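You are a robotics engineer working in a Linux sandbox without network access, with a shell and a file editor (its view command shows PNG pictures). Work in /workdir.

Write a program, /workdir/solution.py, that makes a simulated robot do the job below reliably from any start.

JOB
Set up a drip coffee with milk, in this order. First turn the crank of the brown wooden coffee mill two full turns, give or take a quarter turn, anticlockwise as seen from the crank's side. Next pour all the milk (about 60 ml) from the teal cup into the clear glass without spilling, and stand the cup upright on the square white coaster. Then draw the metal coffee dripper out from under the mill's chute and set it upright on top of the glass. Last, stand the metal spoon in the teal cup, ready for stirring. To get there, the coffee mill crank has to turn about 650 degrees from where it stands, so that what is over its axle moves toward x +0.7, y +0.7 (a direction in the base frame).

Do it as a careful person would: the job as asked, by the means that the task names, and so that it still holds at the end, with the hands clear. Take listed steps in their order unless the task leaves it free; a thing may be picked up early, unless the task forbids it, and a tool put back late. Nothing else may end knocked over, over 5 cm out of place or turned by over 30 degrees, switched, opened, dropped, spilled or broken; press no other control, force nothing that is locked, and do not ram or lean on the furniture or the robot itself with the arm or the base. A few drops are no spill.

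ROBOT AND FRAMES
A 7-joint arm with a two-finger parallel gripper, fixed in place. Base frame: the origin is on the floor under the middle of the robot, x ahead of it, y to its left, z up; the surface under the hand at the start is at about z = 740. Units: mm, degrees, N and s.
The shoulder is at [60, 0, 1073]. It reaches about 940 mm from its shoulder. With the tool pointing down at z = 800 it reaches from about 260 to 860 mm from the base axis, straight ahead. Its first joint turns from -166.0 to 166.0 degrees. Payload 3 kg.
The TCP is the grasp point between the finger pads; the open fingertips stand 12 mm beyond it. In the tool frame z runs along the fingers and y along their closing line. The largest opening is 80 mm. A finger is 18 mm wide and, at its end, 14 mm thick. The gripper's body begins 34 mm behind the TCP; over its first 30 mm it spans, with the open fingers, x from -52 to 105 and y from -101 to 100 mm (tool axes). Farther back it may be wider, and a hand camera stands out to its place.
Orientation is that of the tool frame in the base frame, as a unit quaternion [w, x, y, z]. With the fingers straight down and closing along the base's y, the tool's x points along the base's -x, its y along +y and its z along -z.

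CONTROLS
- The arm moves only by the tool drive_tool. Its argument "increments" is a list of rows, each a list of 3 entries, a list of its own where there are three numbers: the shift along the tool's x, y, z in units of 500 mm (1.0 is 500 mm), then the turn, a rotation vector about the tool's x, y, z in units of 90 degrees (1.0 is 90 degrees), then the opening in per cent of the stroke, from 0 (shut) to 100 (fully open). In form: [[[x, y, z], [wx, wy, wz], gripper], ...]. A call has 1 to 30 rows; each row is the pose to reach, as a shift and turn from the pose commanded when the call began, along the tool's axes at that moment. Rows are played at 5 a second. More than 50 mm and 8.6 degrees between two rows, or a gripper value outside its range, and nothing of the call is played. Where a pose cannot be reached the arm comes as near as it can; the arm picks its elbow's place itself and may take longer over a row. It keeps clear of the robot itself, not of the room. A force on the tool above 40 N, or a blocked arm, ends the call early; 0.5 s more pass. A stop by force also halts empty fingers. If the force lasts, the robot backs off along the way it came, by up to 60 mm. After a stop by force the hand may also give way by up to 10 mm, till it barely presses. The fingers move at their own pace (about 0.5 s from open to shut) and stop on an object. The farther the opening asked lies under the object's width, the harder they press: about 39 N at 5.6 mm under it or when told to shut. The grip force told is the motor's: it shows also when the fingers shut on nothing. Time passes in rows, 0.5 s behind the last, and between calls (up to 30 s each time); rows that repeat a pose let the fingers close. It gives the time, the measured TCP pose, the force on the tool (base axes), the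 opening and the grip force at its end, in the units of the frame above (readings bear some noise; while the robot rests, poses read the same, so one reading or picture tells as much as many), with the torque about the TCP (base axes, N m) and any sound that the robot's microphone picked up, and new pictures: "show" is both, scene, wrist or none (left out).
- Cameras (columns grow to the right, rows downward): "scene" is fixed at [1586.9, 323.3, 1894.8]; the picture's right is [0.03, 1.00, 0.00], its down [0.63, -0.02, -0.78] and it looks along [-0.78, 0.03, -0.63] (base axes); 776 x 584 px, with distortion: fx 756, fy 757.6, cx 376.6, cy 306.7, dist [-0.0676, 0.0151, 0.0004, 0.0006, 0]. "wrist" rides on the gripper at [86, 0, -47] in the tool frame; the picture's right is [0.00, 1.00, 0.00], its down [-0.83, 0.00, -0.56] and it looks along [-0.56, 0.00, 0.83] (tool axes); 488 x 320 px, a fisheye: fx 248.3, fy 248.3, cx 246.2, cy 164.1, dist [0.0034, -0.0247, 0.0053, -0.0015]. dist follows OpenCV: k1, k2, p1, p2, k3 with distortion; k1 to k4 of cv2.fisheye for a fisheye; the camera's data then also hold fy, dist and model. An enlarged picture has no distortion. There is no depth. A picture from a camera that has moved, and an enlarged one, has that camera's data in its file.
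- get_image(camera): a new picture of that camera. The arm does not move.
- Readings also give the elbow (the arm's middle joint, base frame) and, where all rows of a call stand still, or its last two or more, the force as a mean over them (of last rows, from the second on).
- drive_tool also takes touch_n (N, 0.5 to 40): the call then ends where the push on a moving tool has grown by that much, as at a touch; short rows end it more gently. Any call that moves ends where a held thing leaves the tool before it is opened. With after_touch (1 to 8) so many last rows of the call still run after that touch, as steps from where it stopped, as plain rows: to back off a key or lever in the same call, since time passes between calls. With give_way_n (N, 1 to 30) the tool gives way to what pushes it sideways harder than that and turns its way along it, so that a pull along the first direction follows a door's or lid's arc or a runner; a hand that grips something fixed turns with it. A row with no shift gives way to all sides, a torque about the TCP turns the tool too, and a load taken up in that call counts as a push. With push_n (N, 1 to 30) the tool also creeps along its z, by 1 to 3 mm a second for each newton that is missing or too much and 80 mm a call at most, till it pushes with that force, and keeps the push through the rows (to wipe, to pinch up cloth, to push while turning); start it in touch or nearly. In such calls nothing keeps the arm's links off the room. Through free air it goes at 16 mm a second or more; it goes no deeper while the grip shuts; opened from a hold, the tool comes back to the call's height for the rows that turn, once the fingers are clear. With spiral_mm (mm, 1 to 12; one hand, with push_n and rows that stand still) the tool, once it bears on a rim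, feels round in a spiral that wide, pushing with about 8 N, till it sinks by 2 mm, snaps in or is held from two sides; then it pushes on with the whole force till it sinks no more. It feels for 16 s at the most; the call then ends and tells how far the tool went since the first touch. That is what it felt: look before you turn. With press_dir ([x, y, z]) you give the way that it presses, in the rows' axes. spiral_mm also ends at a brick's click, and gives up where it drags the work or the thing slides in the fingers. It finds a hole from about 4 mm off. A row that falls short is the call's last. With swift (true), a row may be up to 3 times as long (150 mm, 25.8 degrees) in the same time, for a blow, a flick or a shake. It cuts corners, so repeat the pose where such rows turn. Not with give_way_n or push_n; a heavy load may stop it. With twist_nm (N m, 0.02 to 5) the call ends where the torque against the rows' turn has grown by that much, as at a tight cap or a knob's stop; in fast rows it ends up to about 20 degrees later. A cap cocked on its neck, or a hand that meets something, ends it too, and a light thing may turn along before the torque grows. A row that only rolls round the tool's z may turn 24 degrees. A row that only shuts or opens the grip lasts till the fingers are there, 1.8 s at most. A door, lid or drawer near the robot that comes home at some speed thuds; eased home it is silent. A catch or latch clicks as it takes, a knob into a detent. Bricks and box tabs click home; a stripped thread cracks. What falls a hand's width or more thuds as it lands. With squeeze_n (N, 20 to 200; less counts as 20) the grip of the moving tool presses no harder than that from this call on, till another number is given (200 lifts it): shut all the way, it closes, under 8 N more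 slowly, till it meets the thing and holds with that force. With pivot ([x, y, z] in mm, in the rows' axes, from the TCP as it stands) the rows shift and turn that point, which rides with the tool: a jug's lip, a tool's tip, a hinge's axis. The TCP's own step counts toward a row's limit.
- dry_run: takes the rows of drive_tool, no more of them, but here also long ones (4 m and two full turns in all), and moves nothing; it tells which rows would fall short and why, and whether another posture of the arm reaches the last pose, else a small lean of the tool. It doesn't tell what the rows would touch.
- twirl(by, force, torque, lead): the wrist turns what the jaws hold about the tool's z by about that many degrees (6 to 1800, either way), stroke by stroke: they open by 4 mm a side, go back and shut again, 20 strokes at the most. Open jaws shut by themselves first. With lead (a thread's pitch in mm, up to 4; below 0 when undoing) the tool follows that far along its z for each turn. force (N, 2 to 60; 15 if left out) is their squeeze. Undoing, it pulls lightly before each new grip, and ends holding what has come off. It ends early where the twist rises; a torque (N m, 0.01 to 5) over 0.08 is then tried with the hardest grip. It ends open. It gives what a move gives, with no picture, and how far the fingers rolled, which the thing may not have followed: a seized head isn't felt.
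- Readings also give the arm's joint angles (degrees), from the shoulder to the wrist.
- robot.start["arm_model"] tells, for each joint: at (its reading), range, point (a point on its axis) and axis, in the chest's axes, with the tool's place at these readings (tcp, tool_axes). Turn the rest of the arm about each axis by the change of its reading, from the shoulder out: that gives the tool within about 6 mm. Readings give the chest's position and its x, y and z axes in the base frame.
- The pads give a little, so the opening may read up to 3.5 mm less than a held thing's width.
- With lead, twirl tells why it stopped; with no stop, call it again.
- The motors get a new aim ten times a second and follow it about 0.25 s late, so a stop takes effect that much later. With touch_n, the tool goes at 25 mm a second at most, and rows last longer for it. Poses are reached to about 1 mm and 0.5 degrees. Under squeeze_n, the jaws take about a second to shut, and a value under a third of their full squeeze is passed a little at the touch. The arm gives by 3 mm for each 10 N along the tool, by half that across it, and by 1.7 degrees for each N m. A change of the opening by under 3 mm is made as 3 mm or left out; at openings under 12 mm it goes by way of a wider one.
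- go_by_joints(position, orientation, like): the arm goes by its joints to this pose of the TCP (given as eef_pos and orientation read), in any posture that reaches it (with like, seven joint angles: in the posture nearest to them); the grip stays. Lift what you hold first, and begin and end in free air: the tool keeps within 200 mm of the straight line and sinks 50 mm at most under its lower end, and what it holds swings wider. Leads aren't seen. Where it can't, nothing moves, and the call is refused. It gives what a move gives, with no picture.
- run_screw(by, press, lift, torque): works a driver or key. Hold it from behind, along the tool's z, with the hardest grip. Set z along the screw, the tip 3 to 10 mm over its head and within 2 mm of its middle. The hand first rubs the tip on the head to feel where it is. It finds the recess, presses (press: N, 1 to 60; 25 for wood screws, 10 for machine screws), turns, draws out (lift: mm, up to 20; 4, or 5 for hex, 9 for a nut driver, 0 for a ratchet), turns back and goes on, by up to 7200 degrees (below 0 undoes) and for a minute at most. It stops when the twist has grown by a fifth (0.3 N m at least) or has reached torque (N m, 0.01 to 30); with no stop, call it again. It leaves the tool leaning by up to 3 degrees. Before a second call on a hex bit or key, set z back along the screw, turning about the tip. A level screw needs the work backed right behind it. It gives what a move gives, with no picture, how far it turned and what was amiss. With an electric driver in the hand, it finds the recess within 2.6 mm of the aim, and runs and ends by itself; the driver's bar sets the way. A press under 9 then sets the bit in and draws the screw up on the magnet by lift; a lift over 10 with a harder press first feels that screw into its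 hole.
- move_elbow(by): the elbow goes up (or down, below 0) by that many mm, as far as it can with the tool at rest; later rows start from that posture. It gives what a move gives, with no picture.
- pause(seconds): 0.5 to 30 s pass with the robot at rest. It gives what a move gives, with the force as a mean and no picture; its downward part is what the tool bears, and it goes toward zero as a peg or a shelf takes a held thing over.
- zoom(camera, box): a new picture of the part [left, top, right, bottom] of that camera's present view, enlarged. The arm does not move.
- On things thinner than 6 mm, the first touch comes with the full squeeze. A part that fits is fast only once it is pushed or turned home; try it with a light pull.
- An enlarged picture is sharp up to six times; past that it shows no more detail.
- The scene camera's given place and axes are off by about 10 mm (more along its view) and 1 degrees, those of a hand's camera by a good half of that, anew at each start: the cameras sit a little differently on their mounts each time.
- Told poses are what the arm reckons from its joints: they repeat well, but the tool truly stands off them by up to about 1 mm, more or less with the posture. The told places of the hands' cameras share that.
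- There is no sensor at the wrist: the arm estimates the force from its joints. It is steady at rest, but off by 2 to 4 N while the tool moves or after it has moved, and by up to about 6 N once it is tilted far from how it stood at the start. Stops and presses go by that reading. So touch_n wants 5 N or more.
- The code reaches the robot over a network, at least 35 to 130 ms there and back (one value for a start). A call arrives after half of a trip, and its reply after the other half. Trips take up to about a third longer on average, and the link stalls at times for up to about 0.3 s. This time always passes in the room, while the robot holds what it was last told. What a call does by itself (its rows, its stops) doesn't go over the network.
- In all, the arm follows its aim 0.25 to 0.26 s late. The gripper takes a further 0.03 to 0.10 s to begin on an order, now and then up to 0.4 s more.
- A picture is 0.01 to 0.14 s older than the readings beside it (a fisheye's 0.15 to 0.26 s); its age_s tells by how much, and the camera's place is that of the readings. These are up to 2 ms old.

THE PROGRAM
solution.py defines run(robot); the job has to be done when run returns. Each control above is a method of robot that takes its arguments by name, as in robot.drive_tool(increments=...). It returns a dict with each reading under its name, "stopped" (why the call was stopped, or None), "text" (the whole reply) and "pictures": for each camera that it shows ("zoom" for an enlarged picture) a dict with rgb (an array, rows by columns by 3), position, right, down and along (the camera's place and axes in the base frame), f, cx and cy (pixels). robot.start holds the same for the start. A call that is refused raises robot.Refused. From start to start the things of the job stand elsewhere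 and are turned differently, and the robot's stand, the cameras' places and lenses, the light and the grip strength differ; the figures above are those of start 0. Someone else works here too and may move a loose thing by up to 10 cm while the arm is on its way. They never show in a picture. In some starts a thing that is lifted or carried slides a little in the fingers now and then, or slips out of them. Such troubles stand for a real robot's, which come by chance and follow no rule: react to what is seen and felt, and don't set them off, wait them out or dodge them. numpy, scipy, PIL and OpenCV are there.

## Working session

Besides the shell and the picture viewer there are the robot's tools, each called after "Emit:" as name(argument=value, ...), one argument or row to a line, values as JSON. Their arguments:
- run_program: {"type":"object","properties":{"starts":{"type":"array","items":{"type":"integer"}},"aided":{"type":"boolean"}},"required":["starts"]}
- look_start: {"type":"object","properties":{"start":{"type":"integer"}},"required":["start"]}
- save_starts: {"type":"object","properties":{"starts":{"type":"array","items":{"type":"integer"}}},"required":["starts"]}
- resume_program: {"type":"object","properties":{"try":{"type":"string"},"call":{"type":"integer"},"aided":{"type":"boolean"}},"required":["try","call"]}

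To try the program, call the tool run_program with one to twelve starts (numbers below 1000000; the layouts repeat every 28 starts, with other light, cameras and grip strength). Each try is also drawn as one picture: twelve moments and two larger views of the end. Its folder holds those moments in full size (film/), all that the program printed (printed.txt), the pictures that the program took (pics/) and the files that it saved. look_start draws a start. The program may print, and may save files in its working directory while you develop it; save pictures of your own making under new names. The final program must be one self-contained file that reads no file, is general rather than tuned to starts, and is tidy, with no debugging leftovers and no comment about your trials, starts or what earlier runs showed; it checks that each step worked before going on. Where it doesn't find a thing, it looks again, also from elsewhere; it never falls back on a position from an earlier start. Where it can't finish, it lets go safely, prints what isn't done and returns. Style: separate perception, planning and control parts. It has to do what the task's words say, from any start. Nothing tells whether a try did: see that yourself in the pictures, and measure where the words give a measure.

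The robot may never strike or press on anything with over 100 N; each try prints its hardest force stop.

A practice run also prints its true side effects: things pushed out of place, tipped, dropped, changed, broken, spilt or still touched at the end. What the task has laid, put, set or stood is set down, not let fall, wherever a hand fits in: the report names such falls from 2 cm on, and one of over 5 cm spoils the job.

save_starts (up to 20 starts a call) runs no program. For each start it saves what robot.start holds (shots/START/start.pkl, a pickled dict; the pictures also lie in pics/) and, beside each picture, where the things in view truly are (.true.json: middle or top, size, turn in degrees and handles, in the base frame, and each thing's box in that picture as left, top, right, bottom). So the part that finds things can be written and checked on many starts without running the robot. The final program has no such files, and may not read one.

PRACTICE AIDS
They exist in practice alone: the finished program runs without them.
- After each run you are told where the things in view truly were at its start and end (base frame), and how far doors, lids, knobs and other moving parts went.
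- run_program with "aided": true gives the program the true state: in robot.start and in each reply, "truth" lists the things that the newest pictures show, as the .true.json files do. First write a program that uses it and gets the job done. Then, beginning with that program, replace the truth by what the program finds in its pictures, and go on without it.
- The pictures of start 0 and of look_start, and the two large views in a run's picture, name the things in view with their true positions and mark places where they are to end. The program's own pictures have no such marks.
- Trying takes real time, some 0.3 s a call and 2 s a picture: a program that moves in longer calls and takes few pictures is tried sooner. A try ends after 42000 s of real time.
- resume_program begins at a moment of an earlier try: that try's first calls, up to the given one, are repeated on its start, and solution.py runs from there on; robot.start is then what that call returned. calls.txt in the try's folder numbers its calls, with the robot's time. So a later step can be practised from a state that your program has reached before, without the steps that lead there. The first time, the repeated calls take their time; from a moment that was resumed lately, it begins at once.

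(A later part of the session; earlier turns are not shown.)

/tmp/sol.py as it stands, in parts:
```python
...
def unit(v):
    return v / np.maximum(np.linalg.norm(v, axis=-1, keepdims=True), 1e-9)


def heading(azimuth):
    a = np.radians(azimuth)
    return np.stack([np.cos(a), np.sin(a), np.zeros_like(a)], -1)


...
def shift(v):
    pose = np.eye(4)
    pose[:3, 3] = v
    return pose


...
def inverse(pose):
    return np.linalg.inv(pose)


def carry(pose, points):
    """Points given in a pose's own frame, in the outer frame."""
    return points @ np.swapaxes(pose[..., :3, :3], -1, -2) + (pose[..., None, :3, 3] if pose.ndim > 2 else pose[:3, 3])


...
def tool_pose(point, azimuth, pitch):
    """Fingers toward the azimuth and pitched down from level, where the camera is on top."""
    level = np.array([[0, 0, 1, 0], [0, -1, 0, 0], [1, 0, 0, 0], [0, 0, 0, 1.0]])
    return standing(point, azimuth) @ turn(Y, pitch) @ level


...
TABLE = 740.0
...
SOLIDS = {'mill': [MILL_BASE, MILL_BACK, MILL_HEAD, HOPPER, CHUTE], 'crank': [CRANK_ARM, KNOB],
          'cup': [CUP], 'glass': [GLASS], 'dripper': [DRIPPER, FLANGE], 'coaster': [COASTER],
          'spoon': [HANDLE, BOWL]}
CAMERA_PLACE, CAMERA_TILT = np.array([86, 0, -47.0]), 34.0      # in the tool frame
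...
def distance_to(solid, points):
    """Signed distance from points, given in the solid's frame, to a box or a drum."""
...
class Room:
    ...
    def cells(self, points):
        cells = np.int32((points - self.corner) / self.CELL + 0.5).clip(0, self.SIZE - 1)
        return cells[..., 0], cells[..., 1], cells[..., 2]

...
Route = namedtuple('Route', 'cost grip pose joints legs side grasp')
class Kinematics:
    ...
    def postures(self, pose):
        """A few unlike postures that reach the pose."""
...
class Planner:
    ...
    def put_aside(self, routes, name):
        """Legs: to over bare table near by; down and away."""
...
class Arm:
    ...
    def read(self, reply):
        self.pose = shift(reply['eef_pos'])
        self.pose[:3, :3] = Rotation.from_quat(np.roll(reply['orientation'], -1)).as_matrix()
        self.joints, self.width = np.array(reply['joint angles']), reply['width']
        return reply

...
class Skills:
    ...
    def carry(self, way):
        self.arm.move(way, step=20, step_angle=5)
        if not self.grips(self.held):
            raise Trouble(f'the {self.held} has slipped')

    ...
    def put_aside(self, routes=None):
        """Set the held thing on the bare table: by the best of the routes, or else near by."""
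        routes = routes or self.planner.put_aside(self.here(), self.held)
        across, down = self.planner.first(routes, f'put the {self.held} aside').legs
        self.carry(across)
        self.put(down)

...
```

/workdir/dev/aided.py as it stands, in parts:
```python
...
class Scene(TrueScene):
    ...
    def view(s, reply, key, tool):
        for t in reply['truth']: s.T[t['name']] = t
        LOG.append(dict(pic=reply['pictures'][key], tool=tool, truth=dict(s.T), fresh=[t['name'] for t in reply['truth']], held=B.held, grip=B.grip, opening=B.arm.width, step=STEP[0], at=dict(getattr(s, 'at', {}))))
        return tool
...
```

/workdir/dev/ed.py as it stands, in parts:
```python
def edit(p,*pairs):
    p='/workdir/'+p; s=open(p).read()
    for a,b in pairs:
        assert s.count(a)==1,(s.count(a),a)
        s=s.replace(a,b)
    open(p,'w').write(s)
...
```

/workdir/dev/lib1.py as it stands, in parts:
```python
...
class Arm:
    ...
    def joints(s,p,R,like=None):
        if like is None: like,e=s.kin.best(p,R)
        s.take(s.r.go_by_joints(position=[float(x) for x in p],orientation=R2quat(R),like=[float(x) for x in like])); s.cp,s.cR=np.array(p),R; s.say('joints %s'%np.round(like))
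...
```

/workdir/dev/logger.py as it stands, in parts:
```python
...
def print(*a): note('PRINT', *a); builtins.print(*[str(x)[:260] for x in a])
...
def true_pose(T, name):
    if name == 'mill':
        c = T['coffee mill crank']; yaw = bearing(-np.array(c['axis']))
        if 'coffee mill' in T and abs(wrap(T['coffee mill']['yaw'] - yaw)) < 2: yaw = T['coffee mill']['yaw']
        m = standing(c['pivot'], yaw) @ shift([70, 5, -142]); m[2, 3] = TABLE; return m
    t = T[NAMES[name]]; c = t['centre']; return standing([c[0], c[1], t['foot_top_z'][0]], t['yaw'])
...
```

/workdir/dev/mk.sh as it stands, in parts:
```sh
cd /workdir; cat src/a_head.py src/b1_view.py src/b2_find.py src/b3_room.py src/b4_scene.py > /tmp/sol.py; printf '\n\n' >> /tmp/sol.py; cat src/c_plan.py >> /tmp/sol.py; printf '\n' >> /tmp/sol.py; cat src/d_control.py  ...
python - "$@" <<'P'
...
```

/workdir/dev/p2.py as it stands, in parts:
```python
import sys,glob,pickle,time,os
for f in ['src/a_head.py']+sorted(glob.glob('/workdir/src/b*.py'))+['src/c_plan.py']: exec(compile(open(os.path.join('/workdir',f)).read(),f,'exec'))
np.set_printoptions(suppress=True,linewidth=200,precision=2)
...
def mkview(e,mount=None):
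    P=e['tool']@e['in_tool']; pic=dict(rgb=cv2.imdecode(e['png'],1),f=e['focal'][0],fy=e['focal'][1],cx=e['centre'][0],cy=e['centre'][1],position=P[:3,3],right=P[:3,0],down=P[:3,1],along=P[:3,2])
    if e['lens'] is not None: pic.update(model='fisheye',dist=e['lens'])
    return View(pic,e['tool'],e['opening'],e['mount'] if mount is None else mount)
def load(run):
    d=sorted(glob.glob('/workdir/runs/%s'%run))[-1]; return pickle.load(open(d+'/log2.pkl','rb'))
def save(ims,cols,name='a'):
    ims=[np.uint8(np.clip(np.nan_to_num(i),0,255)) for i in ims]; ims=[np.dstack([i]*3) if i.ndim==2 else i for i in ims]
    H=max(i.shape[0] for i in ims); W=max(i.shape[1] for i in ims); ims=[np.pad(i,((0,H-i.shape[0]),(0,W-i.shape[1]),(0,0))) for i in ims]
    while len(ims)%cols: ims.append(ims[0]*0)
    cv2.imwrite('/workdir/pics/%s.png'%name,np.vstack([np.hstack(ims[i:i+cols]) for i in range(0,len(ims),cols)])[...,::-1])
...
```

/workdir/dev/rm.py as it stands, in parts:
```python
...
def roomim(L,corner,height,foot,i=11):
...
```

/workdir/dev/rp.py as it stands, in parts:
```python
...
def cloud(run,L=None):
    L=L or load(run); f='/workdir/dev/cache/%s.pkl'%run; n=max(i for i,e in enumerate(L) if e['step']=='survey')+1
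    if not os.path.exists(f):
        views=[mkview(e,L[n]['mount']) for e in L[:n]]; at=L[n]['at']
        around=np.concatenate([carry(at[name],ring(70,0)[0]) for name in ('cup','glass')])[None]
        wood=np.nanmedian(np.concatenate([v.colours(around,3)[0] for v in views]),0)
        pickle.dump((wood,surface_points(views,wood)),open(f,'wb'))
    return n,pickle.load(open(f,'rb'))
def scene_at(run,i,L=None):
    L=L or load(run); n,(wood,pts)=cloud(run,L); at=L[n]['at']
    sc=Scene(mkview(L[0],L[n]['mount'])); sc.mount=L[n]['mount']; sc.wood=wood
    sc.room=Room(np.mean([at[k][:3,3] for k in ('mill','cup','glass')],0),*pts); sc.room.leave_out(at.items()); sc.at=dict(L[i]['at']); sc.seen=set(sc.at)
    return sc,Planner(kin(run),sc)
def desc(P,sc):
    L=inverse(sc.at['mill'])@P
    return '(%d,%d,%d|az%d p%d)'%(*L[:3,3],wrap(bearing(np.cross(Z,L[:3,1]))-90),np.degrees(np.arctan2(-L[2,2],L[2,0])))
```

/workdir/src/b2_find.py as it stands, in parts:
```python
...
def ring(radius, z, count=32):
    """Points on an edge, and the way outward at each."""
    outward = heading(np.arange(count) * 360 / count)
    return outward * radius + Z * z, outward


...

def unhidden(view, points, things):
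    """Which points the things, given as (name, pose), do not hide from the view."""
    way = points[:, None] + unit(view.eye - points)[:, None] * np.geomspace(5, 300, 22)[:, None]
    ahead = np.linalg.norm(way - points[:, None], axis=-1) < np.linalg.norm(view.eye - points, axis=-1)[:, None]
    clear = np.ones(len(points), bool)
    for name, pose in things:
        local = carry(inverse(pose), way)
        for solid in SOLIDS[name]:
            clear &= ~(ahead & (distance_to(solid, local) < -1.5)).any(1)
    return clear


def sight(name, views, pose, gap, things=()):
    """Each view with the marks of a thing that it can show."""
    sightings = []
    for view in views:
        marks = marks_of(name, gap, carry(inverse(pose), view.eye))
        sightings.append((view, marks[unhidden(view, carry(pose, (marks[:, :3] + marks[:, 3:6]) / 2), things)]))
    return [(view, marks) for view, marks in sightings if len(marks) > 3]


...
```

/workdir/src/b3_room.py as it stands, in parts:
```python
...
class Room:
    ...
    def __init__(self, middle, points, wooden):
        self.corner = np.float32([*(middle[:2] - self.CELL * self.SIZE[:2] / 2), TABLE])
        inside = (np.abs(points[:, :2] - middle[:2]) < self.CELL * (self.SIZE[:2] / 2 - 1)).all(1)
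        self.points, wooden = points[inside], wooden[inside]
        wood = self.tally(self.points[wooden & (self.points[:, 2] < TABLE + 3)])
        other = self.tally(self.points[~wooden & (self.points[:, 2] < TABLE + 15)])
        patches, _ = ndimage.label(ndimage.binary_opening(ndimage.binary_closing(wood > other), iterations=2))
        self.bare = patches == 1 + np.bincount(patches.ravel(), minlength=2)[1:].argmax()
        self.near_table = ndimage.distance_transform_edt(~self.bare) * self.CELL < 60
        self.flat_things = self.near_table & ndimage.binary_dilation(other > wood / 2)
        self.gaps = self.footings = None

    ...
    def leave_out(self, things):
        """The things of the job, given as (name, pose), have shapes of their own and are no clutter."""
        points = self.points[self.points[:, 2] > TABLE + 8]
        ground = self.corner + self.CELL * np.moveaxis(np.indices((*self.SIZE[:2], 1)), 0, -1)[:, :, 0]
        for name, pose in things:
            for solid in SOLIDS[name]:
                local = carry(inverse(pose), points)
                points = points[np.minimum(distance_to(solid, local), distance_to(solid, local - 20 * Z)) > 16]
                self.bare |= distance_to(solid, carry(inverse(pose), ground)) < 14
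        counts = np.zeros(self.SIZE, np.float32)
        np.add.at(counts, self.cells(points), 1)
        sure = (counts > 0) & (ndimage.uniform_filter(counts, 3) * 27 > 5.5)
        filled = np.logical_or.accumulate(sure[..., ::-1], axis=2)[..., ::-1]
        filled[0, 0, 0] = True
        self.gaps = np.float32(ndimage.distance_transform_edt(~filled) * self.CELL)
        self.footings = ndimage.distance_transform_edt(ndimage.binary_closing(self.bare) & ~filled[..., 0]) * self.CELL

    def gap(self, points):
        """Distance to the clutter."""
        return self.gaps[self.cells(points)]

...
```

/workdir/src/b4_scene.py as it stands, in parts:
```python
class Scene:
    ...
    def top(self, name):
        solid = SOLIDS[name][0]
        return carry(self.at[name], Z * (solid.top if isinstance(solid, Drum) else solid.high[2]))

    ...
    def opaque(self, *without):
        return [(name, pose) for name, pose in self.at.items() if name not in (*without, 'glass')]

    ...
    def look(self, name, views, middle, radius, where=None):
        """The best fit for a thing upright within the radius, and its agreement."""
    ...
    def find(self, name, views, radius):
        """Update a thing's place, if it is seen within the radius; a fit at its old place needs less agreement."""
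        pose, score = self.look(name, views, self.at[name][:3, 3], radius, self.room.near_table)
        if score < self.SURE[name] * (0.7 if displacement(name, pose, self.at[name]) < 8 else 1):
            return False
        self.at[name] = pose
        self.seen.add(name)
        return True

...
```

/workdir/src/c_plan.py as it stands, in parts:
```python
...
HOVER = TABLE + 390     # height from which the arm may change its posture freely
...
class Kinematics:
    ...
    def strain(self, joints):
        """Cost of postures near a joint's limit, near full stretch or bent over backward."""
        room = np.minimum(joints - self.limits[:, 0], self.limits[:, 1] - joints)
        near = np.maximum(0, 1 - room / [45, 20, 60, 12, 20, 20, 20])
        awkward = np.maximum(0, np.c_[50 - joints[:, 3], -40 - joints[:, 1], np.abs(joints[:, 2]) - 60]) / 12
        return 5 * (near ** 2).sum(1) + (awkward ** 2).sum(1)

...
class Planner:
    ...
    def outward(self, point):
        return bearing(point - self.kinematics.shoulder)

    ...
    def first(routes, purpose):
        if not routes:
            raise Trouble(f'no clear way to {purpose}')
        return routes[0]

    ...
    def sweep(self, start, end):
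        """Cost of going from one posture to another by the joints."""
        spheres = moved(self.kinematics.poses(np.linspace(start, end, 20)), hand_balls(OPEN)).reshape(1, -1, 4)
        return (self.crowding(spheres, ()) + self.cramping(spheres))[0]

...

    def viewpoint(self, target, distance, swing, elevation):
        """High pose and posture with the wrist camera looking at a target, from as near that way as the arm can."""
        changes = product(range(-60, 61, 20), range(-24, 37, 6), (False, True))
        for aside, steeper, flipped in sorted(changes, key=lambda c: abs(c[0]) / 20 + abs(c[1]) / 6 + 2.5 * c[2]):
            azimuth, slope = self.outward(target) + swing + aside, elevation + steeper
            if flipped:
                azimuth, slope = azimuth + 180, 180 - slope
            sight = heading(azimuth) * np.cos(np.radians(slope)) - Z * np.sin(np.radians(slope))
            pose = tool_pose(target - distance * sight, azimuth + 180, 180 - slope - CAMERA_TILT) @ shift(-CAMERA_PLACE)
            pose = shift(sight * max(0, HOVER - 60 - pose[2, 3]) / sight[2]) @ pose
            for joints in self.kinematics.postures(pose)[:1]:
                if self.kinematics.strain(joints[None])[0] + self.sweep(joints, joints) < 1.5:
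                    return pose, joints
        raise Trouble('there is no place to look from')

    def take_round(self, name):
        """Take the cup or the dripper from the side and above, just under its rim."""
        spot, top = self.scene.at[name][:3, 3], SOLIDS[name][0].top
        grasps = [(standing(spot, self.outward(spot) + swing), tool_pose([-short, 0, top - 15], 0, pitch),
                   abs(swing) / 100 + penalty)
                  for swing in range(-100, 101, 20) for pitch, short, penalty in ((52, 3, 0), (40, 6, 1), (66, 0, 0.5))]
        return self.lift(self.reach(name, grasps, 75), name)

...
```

```bash
cd /workdir; cat > dev/t24.py <<'E'
exec(open('/workdir/dev/rp.py').read())
ims=[]
for run in ('016_start1','016_start4','016_start22','016_start7','015_start9'):
    L=load(run); n,(wood,(P,W))=cloud(run,L); mill=L[n]['at']['mill']
    sc,pl=scene_at(run,n,L); R=sc.room
    pts=R.points[R.points[:,2]>TABLE+8]
    for name,pose in L[n]['at'].items():
        for solid in SOLIDS[name]:
            local=carry(inverse(pose),pts); pts=pts[np.minimum(distance_to(solid,local),distance_to(solid,local-20*Z))>16]
    counts=np.zeros(R.SIZE,np.float32); np.add.at(counts,R.cells(pts),1)
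    sure=(counts>0)&(ndimage.uniform_filter(counts,3)*27>5.5)
    lab,k=ndimage.label(ndimage.binary_dilation(sure,iterations=2),np.ones((3,3,3))); lab*=sure
    print(run)
    for i in range(1,k+1):
        c=np.argwhere(lab==i); w=carry(inverse(mill),R.corner+6*c)
        if w[:,2].max()>100: print('   cells',len(c),'pts',counts[lab==i].sum(),w.min(0).round(),w.max(0).round())
    l=carry(inverse(mill),P); im=np.zeros((450,575,3),np.uint8)
    for m,col in ((W&(l[:,2]<3),(0,160,0)),(~W&(l[:,2]<15),(255,0,0)),(W&(l[:,2]>=3)&(l[:,2]<15),(0,0,255))):
        x=np.int32((l[m,0]+450)/2); y=np.int32((500-l[m,1])/2); ok=(x>=0)&(x<575)&(y>=0)&(y<450); im[y[ok],x[ok]]=col
    ims.append(im)
save(ims[:4],2)
E
python dev/t24.py
```

```text
016_start1
   cells 4517 pts 7755.0 [ 469. -121.   12.] [761. 197. 192.]
   cells 5 pts 15.0 [-149. -204.  336.] [-140. -196.  342.]
   cells 972 pts 2205.0 [165. 261.  12.] [292. 483. 252.]
   cells 7 pts 15.0 [-15.  -8. 264.] [ -6.   5. 270.]
   cells 6 pts 8.0 [194. 380. 150.] [198. 388. 156.]
   cells 3330 pts 15818.0 [-444. -129.   12.] [-206.  138.  228.]
016_start4
   cells 3079 pts 5736.0 [ 458. -105.   24.] [772. 158. 198.]
   cells 6 pts 10.0 [484. -33. 264.] [496. -28. 270.]
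   cells 139 pts 163.0 [615. 362. 126.] [785. 477. 198.]
   cells 2 pts 2.0 [713. 392. 204.] [717. 396. 204.]
   cells 5 pts 7.0 [653. 371. 228.] [666. 379. 228.]
   cells 12 pts 15.0 [590. 337. 240.] [628. 362. 258.]
   cells 21 pts 32.0 [475. 277. 294.] [501. 307. 306.]
   cells 47 pts 73.0 [437. 341. 234.] [462. 375. 252.]
   cells 1087 pts 2006.0 [161. 256.  12.] [297. 481. 162.]
   cells 1523 pts 5157.0 [-110.   86.   12.] [-17. 362. 102.]
   cells 3217 pts 18522.0 [-433. -126.   96.] [-204.  150.  234.]
016_start22
   cells 3386 pts 11345.0 [-416. -131.   12.] [-204.  137.  228.]
   cells 5 pts 7.0 [ 554. -497.  174.] [ 562. -489.  180.]
   cells 3118 pts 6859.0 [ 466. -106.   12.] [841. 165. 126.]
   cells 877 pts 1795.0 [162. 253.  12.] [297. 393. 222.]
   cells 1791 pts 2667.0 [504. -64. 102.] [751. 156. 198.]
   cells 6 pts 9.0 [232. 398. 156.] [245. 411. 156.]
016_start7
   cells 2708 pts 8556.0 [-388. -134.   12.] [-201.  133.  228.]
   cells 4187 pts 8345.0 [ 468. -117.   24.] [822. 162. 192.]
   cells 912 pts 1951.0 [162. 257.  12.] [293. 393. 252.]
   cells 23 pts 38.0 [237. 358. 222.] [246. 409. 234.]
   cells 48 pts 85.0 [233. 363. 144.] [258. 409. 162.]
   cells 24 pts 26.0 [731. 176. 216.] [769. 215. 234.]
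015_start9
   cells 204 pts 325.0 [ -47. -583.  144.] [  20. -519.  240.]
   cells 3064 pts 9922.0 [-400. -132.   12.] [-201.  141.  228.]
   cells 9 pts 12.0 [ 155. -429.  132.] [ 168. -416.  144.]
   cells 4226 pts 8218.0 [ 469. -103.   12.] [736. 165. 198.]
   cells 1003 pts 2280.0 [165. 259.  12.] [289. 365. 282.]
   cells 14 pts 58.0 [512. -22. 324.] [542.  -9. 330.]
   cells 13 pts 20.0 [593. -13. 264.] [618.  -0. 294.]
   cells 6 pts 11.0 [575.  38. 234.] [592.  46. 246.]
   cells 16 pts 29.0 [229. 391. 138.] [246. 412. 156.]
   cells 15 pts 17.0 [ 891. -193.  150.] [ 921. -176.  162.]
   cells 9 pts 11.0 [ 874. -151.  192.] [ 895. -142.  198.]
   cells 58 pts 74.0 [659. 216. 240.] [718. 259. 264.]
   cells 1 pts 1.0 [996. -10. 126.] [996. -10. 126.]
   cells 38 pts 48.0 [760. 217. 222.] [811. 269. 246.]
```

View /workdir/pics/a.png

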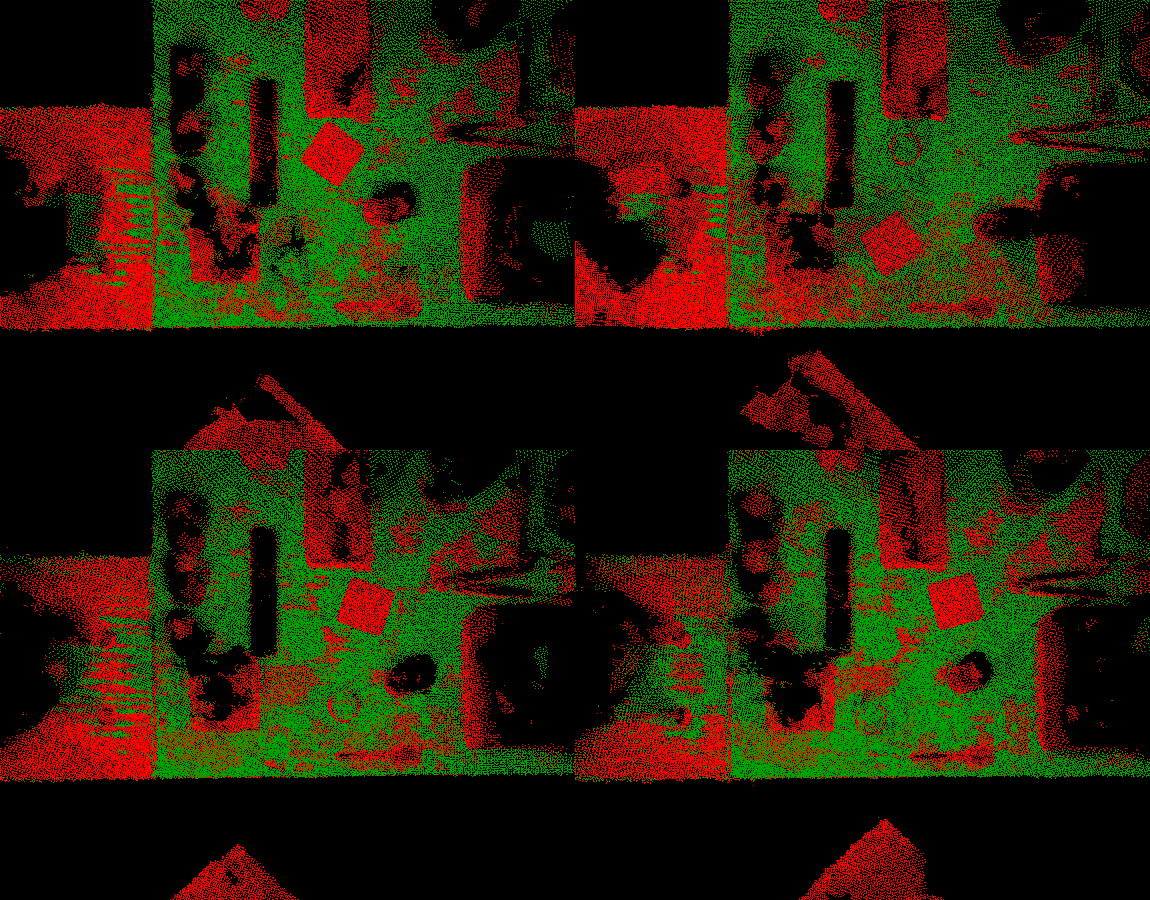

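```bash
cd /workdir; grep -n "stand_spoon" -A200 runs/016_start22/dev.txt | cut -c1-190 | sed -n 1,62p; cat > dev/t25.py <<'E'
exec(open('/workdir/dev/rp.py').read())
L=load('016_start22'); sc,pl=scene_at('016_start22',83,L)
for i in (66,68,70,83,84,86): print(i,desc(L[i]['tool'],sc),L[i]['tool'][:3,3].round())
print({k:desc(v,sc) for k,v in sc.at.items()}, carry(inverse(sc.at['mill']),pl.kinematics.shoulder))
for q in pl.kinematics.postures(L[83]['tool']):
    rs=pl.put_aside([Route(0,L[83]['grip'],L[83]['tool'],q,[],None,None)],'spoon')
    print(q.round(), [(round(r.cost),[desc(p,sc) for l in r.legs for p in l],r.joints.round()) for r in rs[:1]])
E
python dev/t25.py
```

```text
61:== stand_spoon call 270 pic 54 3626s
62-   find cup 2 True score 0.85 shift 0.1 err [2.9 0.3 0. ] 0 pic 55 call 276
63-   find spoon 2 True score 0.65 shift 0.4 err [2.2 1.3 0. ] -0.0 pic 57 call 282
64-   plan take the spoon cost 23.9 aim [-60.  90.] call 282
65-   find spoon 1 True score 0.75 shift 1.6 err [ 2.2 -0.1  0. ] -0.2 pic 58 call 287
66-   find spoon 1 True score 0.75 shift 0.4 err [ 2.2 -0.5  0. ] -0.2 pic 59 call 291
67-   plan put the spoon aside cost 19.3 aim [-60.  90.] call 295
68-  STOP 300 stopped in row 10: the force on the tool changed by as much as was ask [500. 128. 754.] [ 0. -0.  0.]
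69:== stand_spoon call 302 pic 60 3813s
70-   find cup 2 True score 0.86 shift 0.3 err [ 2.9 -0.   0. ] 0 pic 61 call 309
71-   find spoon 2 True score 0.68 shift 2.1 err [2.8 0.7 0. ] 0.0 pic 63 call 315
72-   plan take the spoon cost 3.4 aim [-75. 153.] call 315
73-   find spoon 1 True score 0.77 shift 2.9 err [ 2.7 -2.   0. ] -0.2 pic 64 call 320
74-   find spoon 1 True score 0.76 shift 0.4 err [ 2.8 -2.2  0. ] 0.0 pic 65 call 324
75-   plan bring the spoon to the cup cost 1.5 aim [-75. 153.] call 328
76-   in hand spoon [-0.2 -1.3 -0.4] tilt 0 w 10.0 pic 66
77-   in hand spoon [ 0.5 -1.8  2.5] tilt 0 w 10.0 pic 67
78-   find cup 1 True score 0.88 shift 1.9 err [ 1.3 -1.1  0. ] 0 pic 67 call 335
79-   in hand spoon [ 0.1 -2.1 -0.6] tilt 74 w 10.0 pic 68
80-   in hand spoon [ 0.1 -2.1 -0.6] tilt 74 w 10.0 pic 69
81-NOTE find cup 1 False score 0.06 shift 0.0 err [ 1.3 -1.1  0. ] 0 pic 69 call 340
82-   plan look from higher up cost 0.1 aim [-75. 150.] call 340
83-   in hand spoon [-0.1 -2.3 -1.3] tilt 74 w 10.0 pic 70
84-   in hand spoon [-0.1 -2.3 -1.2] tilt 74 w 10.0 pic 71
85-NOTE find cup 1 False score 0.00 shift 0.0 err [ 1.3 -1.1  0. ] 0 pic 71 call 345
86-PRINT While trying to stand the spoon in the cup: the cup is not where it was
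87-== recover call 345 pic 72 4036s
88:== stand_spoon call 346 pic 72 4040s
89-   plan bring the spoon to the cup cost 1.0 aim [-75. 150.] call 346
90-   in hand spoon [-0.3 -0.9  3.1] tilt 3 w 10.0 pic 72
91-   in hand spoon [-0.6 -0.1 -2.3] tilt 3 w 10.0 pic 73
92-   find cup 1 True score 0.88 shift 0.1 err [ 1.2 -1.2  0. ] 0 pic 73 call 352
93-   in hand spoon [-1.   3.3 -1.4] tilt 80 w 10.0 pic 74
94-   in hand spoon [-1.   3.3 -1.3] tilt 80 w 10.0 pic 75
95-NOTE find cup 1 False score 0.02 shift 0.0 err [ 1.2 -1.2  0. ] 0 pic 75 call 357
96-   plan look from higher up cost 0.1 aim [-75. 156.] call 357
97-   in hand spoon [-1.3  2.9 -0.8] tilt 80 w 10.0 pic 76
98-   in hand spoon [-1.3  2.9 -0.8] tilt 80 w 10.0 pic 77
99-NOTE find cup 1 False score 0.00 shift 0.0 err [ 1.2 -1.2  0. ] 0 pic 77 call 362
100-PRINT While trying to stand the spoon in the cup: the cup is not where it was
101-== recover call 362 pic 78 4111s
102:== stand_spoon call 363 pic 78 4115s
103-   plan bring the spoon to the cup cost 1.2 aim [-75. 156.] call 363
104-   in hand spoon [-0.8 -0.5 -1.9] tilt 3 w 10.0 pic 78
105-   in hand spoon [-0.1 -1.6  3.1] tilt 3 w 10.0 pic 79
106-   find cup 1 True score 0.88 shift 0.4 err [ 1.5 -1.3  0. ] 0 pic 79 call 369
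107-   in hand spoon [ 0.7 -2.  -1. ] tilt 74 w 10.0 pic 80
108-   in hand spoon [ 0.7 -2.  -1. ] tilt 74 w 10.0 pic 81
109-NOTE find cup 1 False score 0.09 shift 0.0 err [ 1.5 -1.3  0. ] 0 pic 81 call 374
110-   plan look from higher up cost 0.6 aim [-75. 150.] call 374
111-   in hand spoon [ 0.7 -1.9 -1.2] tilt 74 w 10.0 pic 82
112-   in hand spoon [ 0.7 -1.9 -1.2] tilt 74 w 10.0 pic 83
113-NOTE find cup 1 False score 0.00 shift 0.0 err [ 1.5 -1.3  0. ] 0 pic 83 call 379
114-PRINT While trying to stand the spoon in the cup: the cup is not where it was
115-== recover call 379 pic 84 4185s
116-NOTE plan put the spoon aside cost 100.0 aim [-75.  73.] call 380
117-  STOP 382 stopped in row 16: the arm was blocked (forearm on something outside); [412. 291. 826.] [-1.  2. -1.]
118-PRINT While trying to stand the spoon in the cup: stopped in row 16: the arm was blocked (forearm on something outside); the commanded pose is now the measured one
119-== recover call 382 pic 84 4221s
120:== stand_spoon call 383 pic 84 4224s
121-NOTE plan bring the spoon to the cup cost 103.0 aim [105. 150.] call 383
122-   in hand spoon [-2.1  2.7  2. ] tilt 3 w 10.0 pic 84
66 (181,159,250|az-117 p76) [591. 411. 990.]
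68 (265,199,261|az-116 p150) [ 677.  377. 1002.]
70 (265,199,391|az-116 p150) [ 677.  377. 1131.]
83 (265,200,391|az-116 p150) [ 678.  377. 1131.]
84 (307,92,249|az63 p73) [626. 273. 990.]
86 (294,184,261|az63 p149) [ 686.  345. 1001.]
{'mill': '(0,0,0|az90 p-90)', 'cup': '(279,192,4|az143 p-90)', 'glass': '(244,-7,0|az137 p-90)', 'crank': '(0,-5,142|az90 p-90)', 'dripper': '(243,-4,95|az-167 p-90)', 'coaster': '(278,193,0|az162 p-90)', 'spoon': '(348,-101,0|az-102 p-90)'} [ 129.61 -510.23  333.1 ]
[  18.   28.    1.   82.   62.   77. -106.] [(30, ['(265,200,391|az-116 p150)', '(152,-48,348|az-116 p73)', '(152,-48,37|az-116 p73)', '(152,-48,15|az-116 p73)', '(139,-42,78|az-116 p73)'], array([ 38.,  18.,   5., 136., -28.,  37., -38.]))]
```

View /workdir/runs/016_start22/film.png

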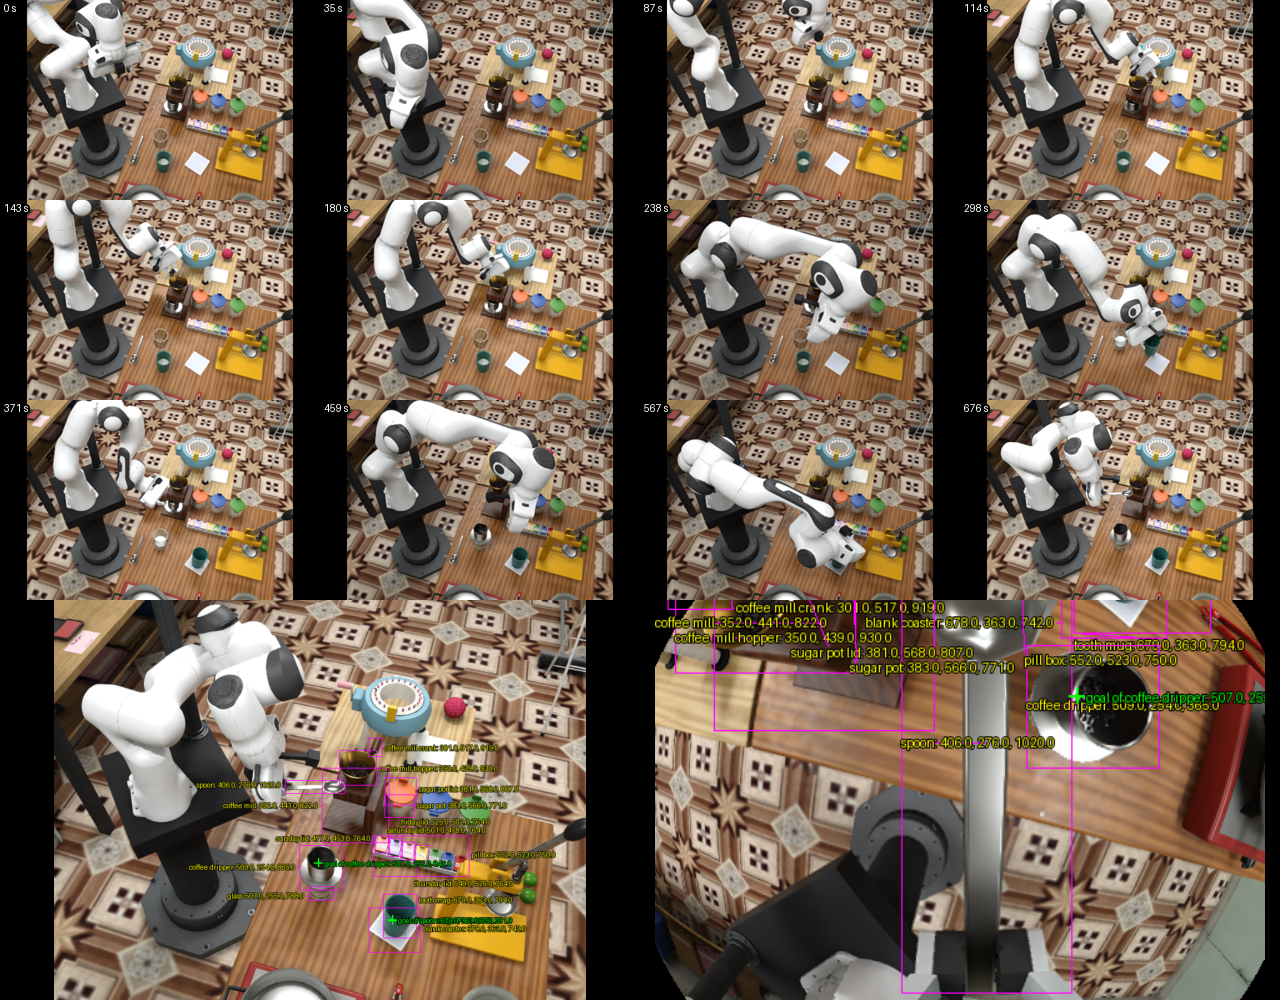

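```bash
cd /workdir; cat dev/ed.py; rm -rf /tmp/src_backup_2; cp -r src /tmp/src_backup_2; cat > /tmp/e1.py <<'E'
exec(open('/workdir/dev/ed.py').read())
edit('src/b2_find.py',
('''def unhidden(view, points, things):
    """Which points the things, given as (name, pose), do not hide from the view."""
    way = points[:, None] + unit(view.eye - points)[:, None] * np.geomspace(5, 300, 22)[:, None]
    ahead = np.linalg.norm(way - points[:, None], axis=-1) < np.linalg.norm(view.eye - points, axis=-1)[:, None]
    clear = np.ones(len(points), bool)
    for name, pose in things:
        local = carry(inverse(pose), way)
        for solid in SOLIDS[name]:
            clear &= ~(ahead & (distance_to(solid, local) < -1.5)).any(1)
    return clear
''','''def unhidden(eye, points, things):
    """Which points the things, given as (name, pose), do not hide from the eye, or from each of many."""
    steps, sights = np.geomspace(5, 300, 22), (eye - points)[..., None, :]
    way, ahead = points[:, None] + unit(sights) * steps[:, None], steps < np.linalg.norm(sights, axis=-1)
    clear = np.ones(ahead.shape[:-1], bool)
    for name, pose in things:
        local = carry(inverse(pose), way)
        for solid in SOLIDS[name]:
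            clear &= ~(ahead & (distance_to(solid, local) < -1.5)).any(-1)
    return clear
'''),
("marks[unhidden(view, carry","marks[unhidden(view.eye, carry"))
edit('src/b3_room.py',
("ndimage.binary_closing(wood > other)","ndimage.binary_closing(wood > other / 4)"),
('''        counts = np.zeros(self.SIZE, np.float32)
        np.add.at(counts, self.cells(points), 1)
        sure = (counts > 0) & (ndimage.uniform_filter(counts, 3) * 27 > 5.5)
        filled''','''        counts = np.zeros(self.SIZE, np.float32)
        np.add.at(counts, self.cells(points), 1)
        sure = (counts > 0) & (ndimage.uniform_filter(counts, 3) * 27 > 5.5)
        clumps = sure * ndimage.label(ndimage.maximum_filter(sure, 5))[0]
        sure &= np.bincount(clumps.ravel())[clumps] > 60
        # The camera sees little of what rises behind a tall thing, so that is taken as filled.
        tall = self.corner + self.CELL * np.argwhere(sure)
        tall = tall[tall[:, 2] > TABLE + 140]
        for step in range(30, 200, 15):
            sure[self.cells(tall + step * (unit(tall * [1, 1, 0]) + 1.3 * Z))] = True
        filled'''))
edit('src/b4_scene.py',
('''        pose, score = self.look(name, views, self.at[name][:3, 3], radius, self.room.near_table)
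        if score''','''        pose, score = max((self.look(name, views, self.at[name][:3, 3], within, self.room.near_table) for within in (6, radius)),
                          key=lambda fit: fit[1])
        if score'''))
edit('src/c_plan.py',
('''        """Cost of postures near a joint's limit, near full stretch or bent over backward."""''',
 '''        """Cost of postures near a joint's limit, stretched, folded tight, bent back or with the elbow aside."""'''),
('''        awkward = np.maximum(0, np.c_[50 - joints[:, 3], -40 - joints[:, 1], np.abs(joints[:, 2]) - 60]) / 12
        return 5 * (near ** 2).sum(1) + (awkward ** 2).sum(1)''',
'''        awkward = np.c_[50 - joints[:, 3], joints[:, 3] - 165, -37 - joints[:, 1], np.abs(joints[:, 2]) - 55]
        return 5 * (near ** 2).sum(1) + ((np.maximum(0, awkward) / [12, 1.3, 6, 12]) ** 2).sum(1)'''))
s=open('src/c_plan.py').read(); a=s.index('    def viewpoint('); b=s.index('    def take_round(')
s=s[:a]+'''    def viewpoints(self, target, distance, swing, elevation, screens):
        """High poses and postures from which the wrist camera sees a target past the screens; the likest first."""
        aside, steeper, flipped = np.array(list(product(range(-80, 81, 20), range(-24, 37, 6), (0, 1)))).T
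        azimuths = self.outward(target) + swing + aside + 180 * flipped
        slopes = np.where(flipped, 180 - elevation - steeper, elevation + steeper)
        sights = heading(azimuths) * np.cos(np.radians(slopes))[:, None] - Z * np.sin(np.radians(slopes))[:, None]
        shown = unhidden(target - distance * sights[:, None], target + ring(30, 0, 12)[0], screens).mean(1)
        for i in np.argsort(np.abs(aside) / 20 + np.abs(steeper) / 6 + 2.5 * flipped - 16 * shown):
            pose = tool_pose(target - distance * sights[i], azimuths[i] + 180, 180 - slopes[i] - CAMERA_TILT) @ shift(-CAMERA_PLACE)
            pose = shift(sights[i] * max(0, HOVER - 60 - pose[2, 3]) / sights[i, 2]) @ pose
            for joints in self.kinematics.postures(pose)[:1]:
                if self.kinematics.strain(joints[None])[0] + self.sweep(joints, joints) < 1.5:
                    yield pose, joints

'''+s[b:]
open('src/c_plan.py','w').write(s)
E
python /tmp/e1.py; cat > dev/t26.py <<'E'
exec(open('/workdir/dev/rp.py').read())
L=load('016_start4'); sc,pl=scene_at('016_start4',41,L)
for idx in ([40],[41],[42],[43],[45],[47],[48],[40,41],[42,43,44],[40,42]):
    V=[mkview(L[i]) for i in idx]; G=true_pose(L[41]['truth'],'dripper')
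    print(idx,[(round(s,2),(p-G)[:2,3].round(1)) for p,s in (sc.look('dripper',V,sc.at['dripper'][:3,3],r,sc.room.near_table) for r in (6,120))],[round(unhidden(v.eye,sc.top('dripper')+ring(30,0,12)[0],sc.opaque('dripper')).mean(),2) for v in V])
for sw,el in ((-25,64),(25,86)):
    t=time.time(); p,q=next(pl.viewpoints(sc.top('dripper'),400,sw,el,sc.opaque('dripper'))); e=carry(p,CAMERA_PLACE)
    print(carry(inverse(sc.at['mill']),e),q.round(),unhidden(e,sc.top('dripper')+ring(30,0,12)[0],sc.opaque('dripper')).mean(),time.time()-t)
ims=[]
for run in ('016_start1','016_start4','016_start22','016_start7'):
    L=load(run); t=time.time(); sc,pl=scene_at(run,11,L); print(time.time()-t); R=sc.room; ims.append(roomim(L,R.corner,(R.gaps==0).sum(2),R.footings))
save(ims,2)
E
python dev/t26.py
```

```text
def edit(p,*pairs):
    p='/workdir/'+p; s=open(p).read()
    for a,b in pairs:
        assert s.count(a)==1,(s.count(a),a)
        s=s.replace(a,b)
    open(p,'w').write(s)
def between(p,a,b):
    s=open('/workdir/'+p).read(); i=s.index(a); return s[i:s.index(b,i)] if b else s[i:]
[40] [(np.float64(0.71), array([-0.5, -0.1])), (np.float64(0.71), array([-0.5, -0.1]))] [np.float64(0.5)]
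[41] [(np.float64(0.51), array([1.1, 0.5])), (0, array([ 33.2, -20.6]))] [np.float64(0.0)]
[42] [(np.float64(0.59), array([-0.2,  2.1])), (np.float64(0.59), array([-0.2,  2.1]))] [np.float64(0.5)]
[43] [(np.float64(0.56), array([-0.8, -0.1])), (np.float64(0.23), array([ 92.3, -40.4]))] [np.float64(0.33)]
[45] [(np.float64(0.63), array([-0.5, -0.1])), (np.float64(0.63), array([-0.5, -0.1]))] [np.float64(0.33)]
[47] [(np.float64(0.62), array([-0.3,  0.9])), (np.float64(0.62), array([-0.3,  0.9]))] [np.float64(0.33)]
[48] [(np.float64(0.47), array([-0.9, -0. ])), (np.float64(0.25), array([-15.6, -73.3]))] [np.float64(0.17)]
[40, 41] [(np.float64(0.68), array([ 0.3, -0.2])), (np.float64(0.68), array([ 0.3, -0.2]))] [np.float64(0.5), np.float64(0.0)]
[42, 43, 44] [(np.float64(0.54), array([-0. ,  0.5])), (np.float64(0.54), array([0.1, 0.6]))] [np.float64(0.5), np.float64(0.33), np.float64(0.0)]
[40, 42] [(np.float64(0.63), array([0.1, 0.7])), (np.float64(0.63), array([0.1, 0.7]))] [np.float64(0.5), np.float64(0.5)]
[-268.69 -331.61  420.44] [ 60.  -3.   0. 140. -38. 120. -25.] 0.9166666666666666 0.35753464698791504
[  25.2  -162.71  442.87] [-42. -44.   0. 149.  -1.  87.  -5.] 0.5 0.07384324073791504
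1.8800039291381836
1.8301634788513184
1.8056964874267578
1.5853378772735596
```

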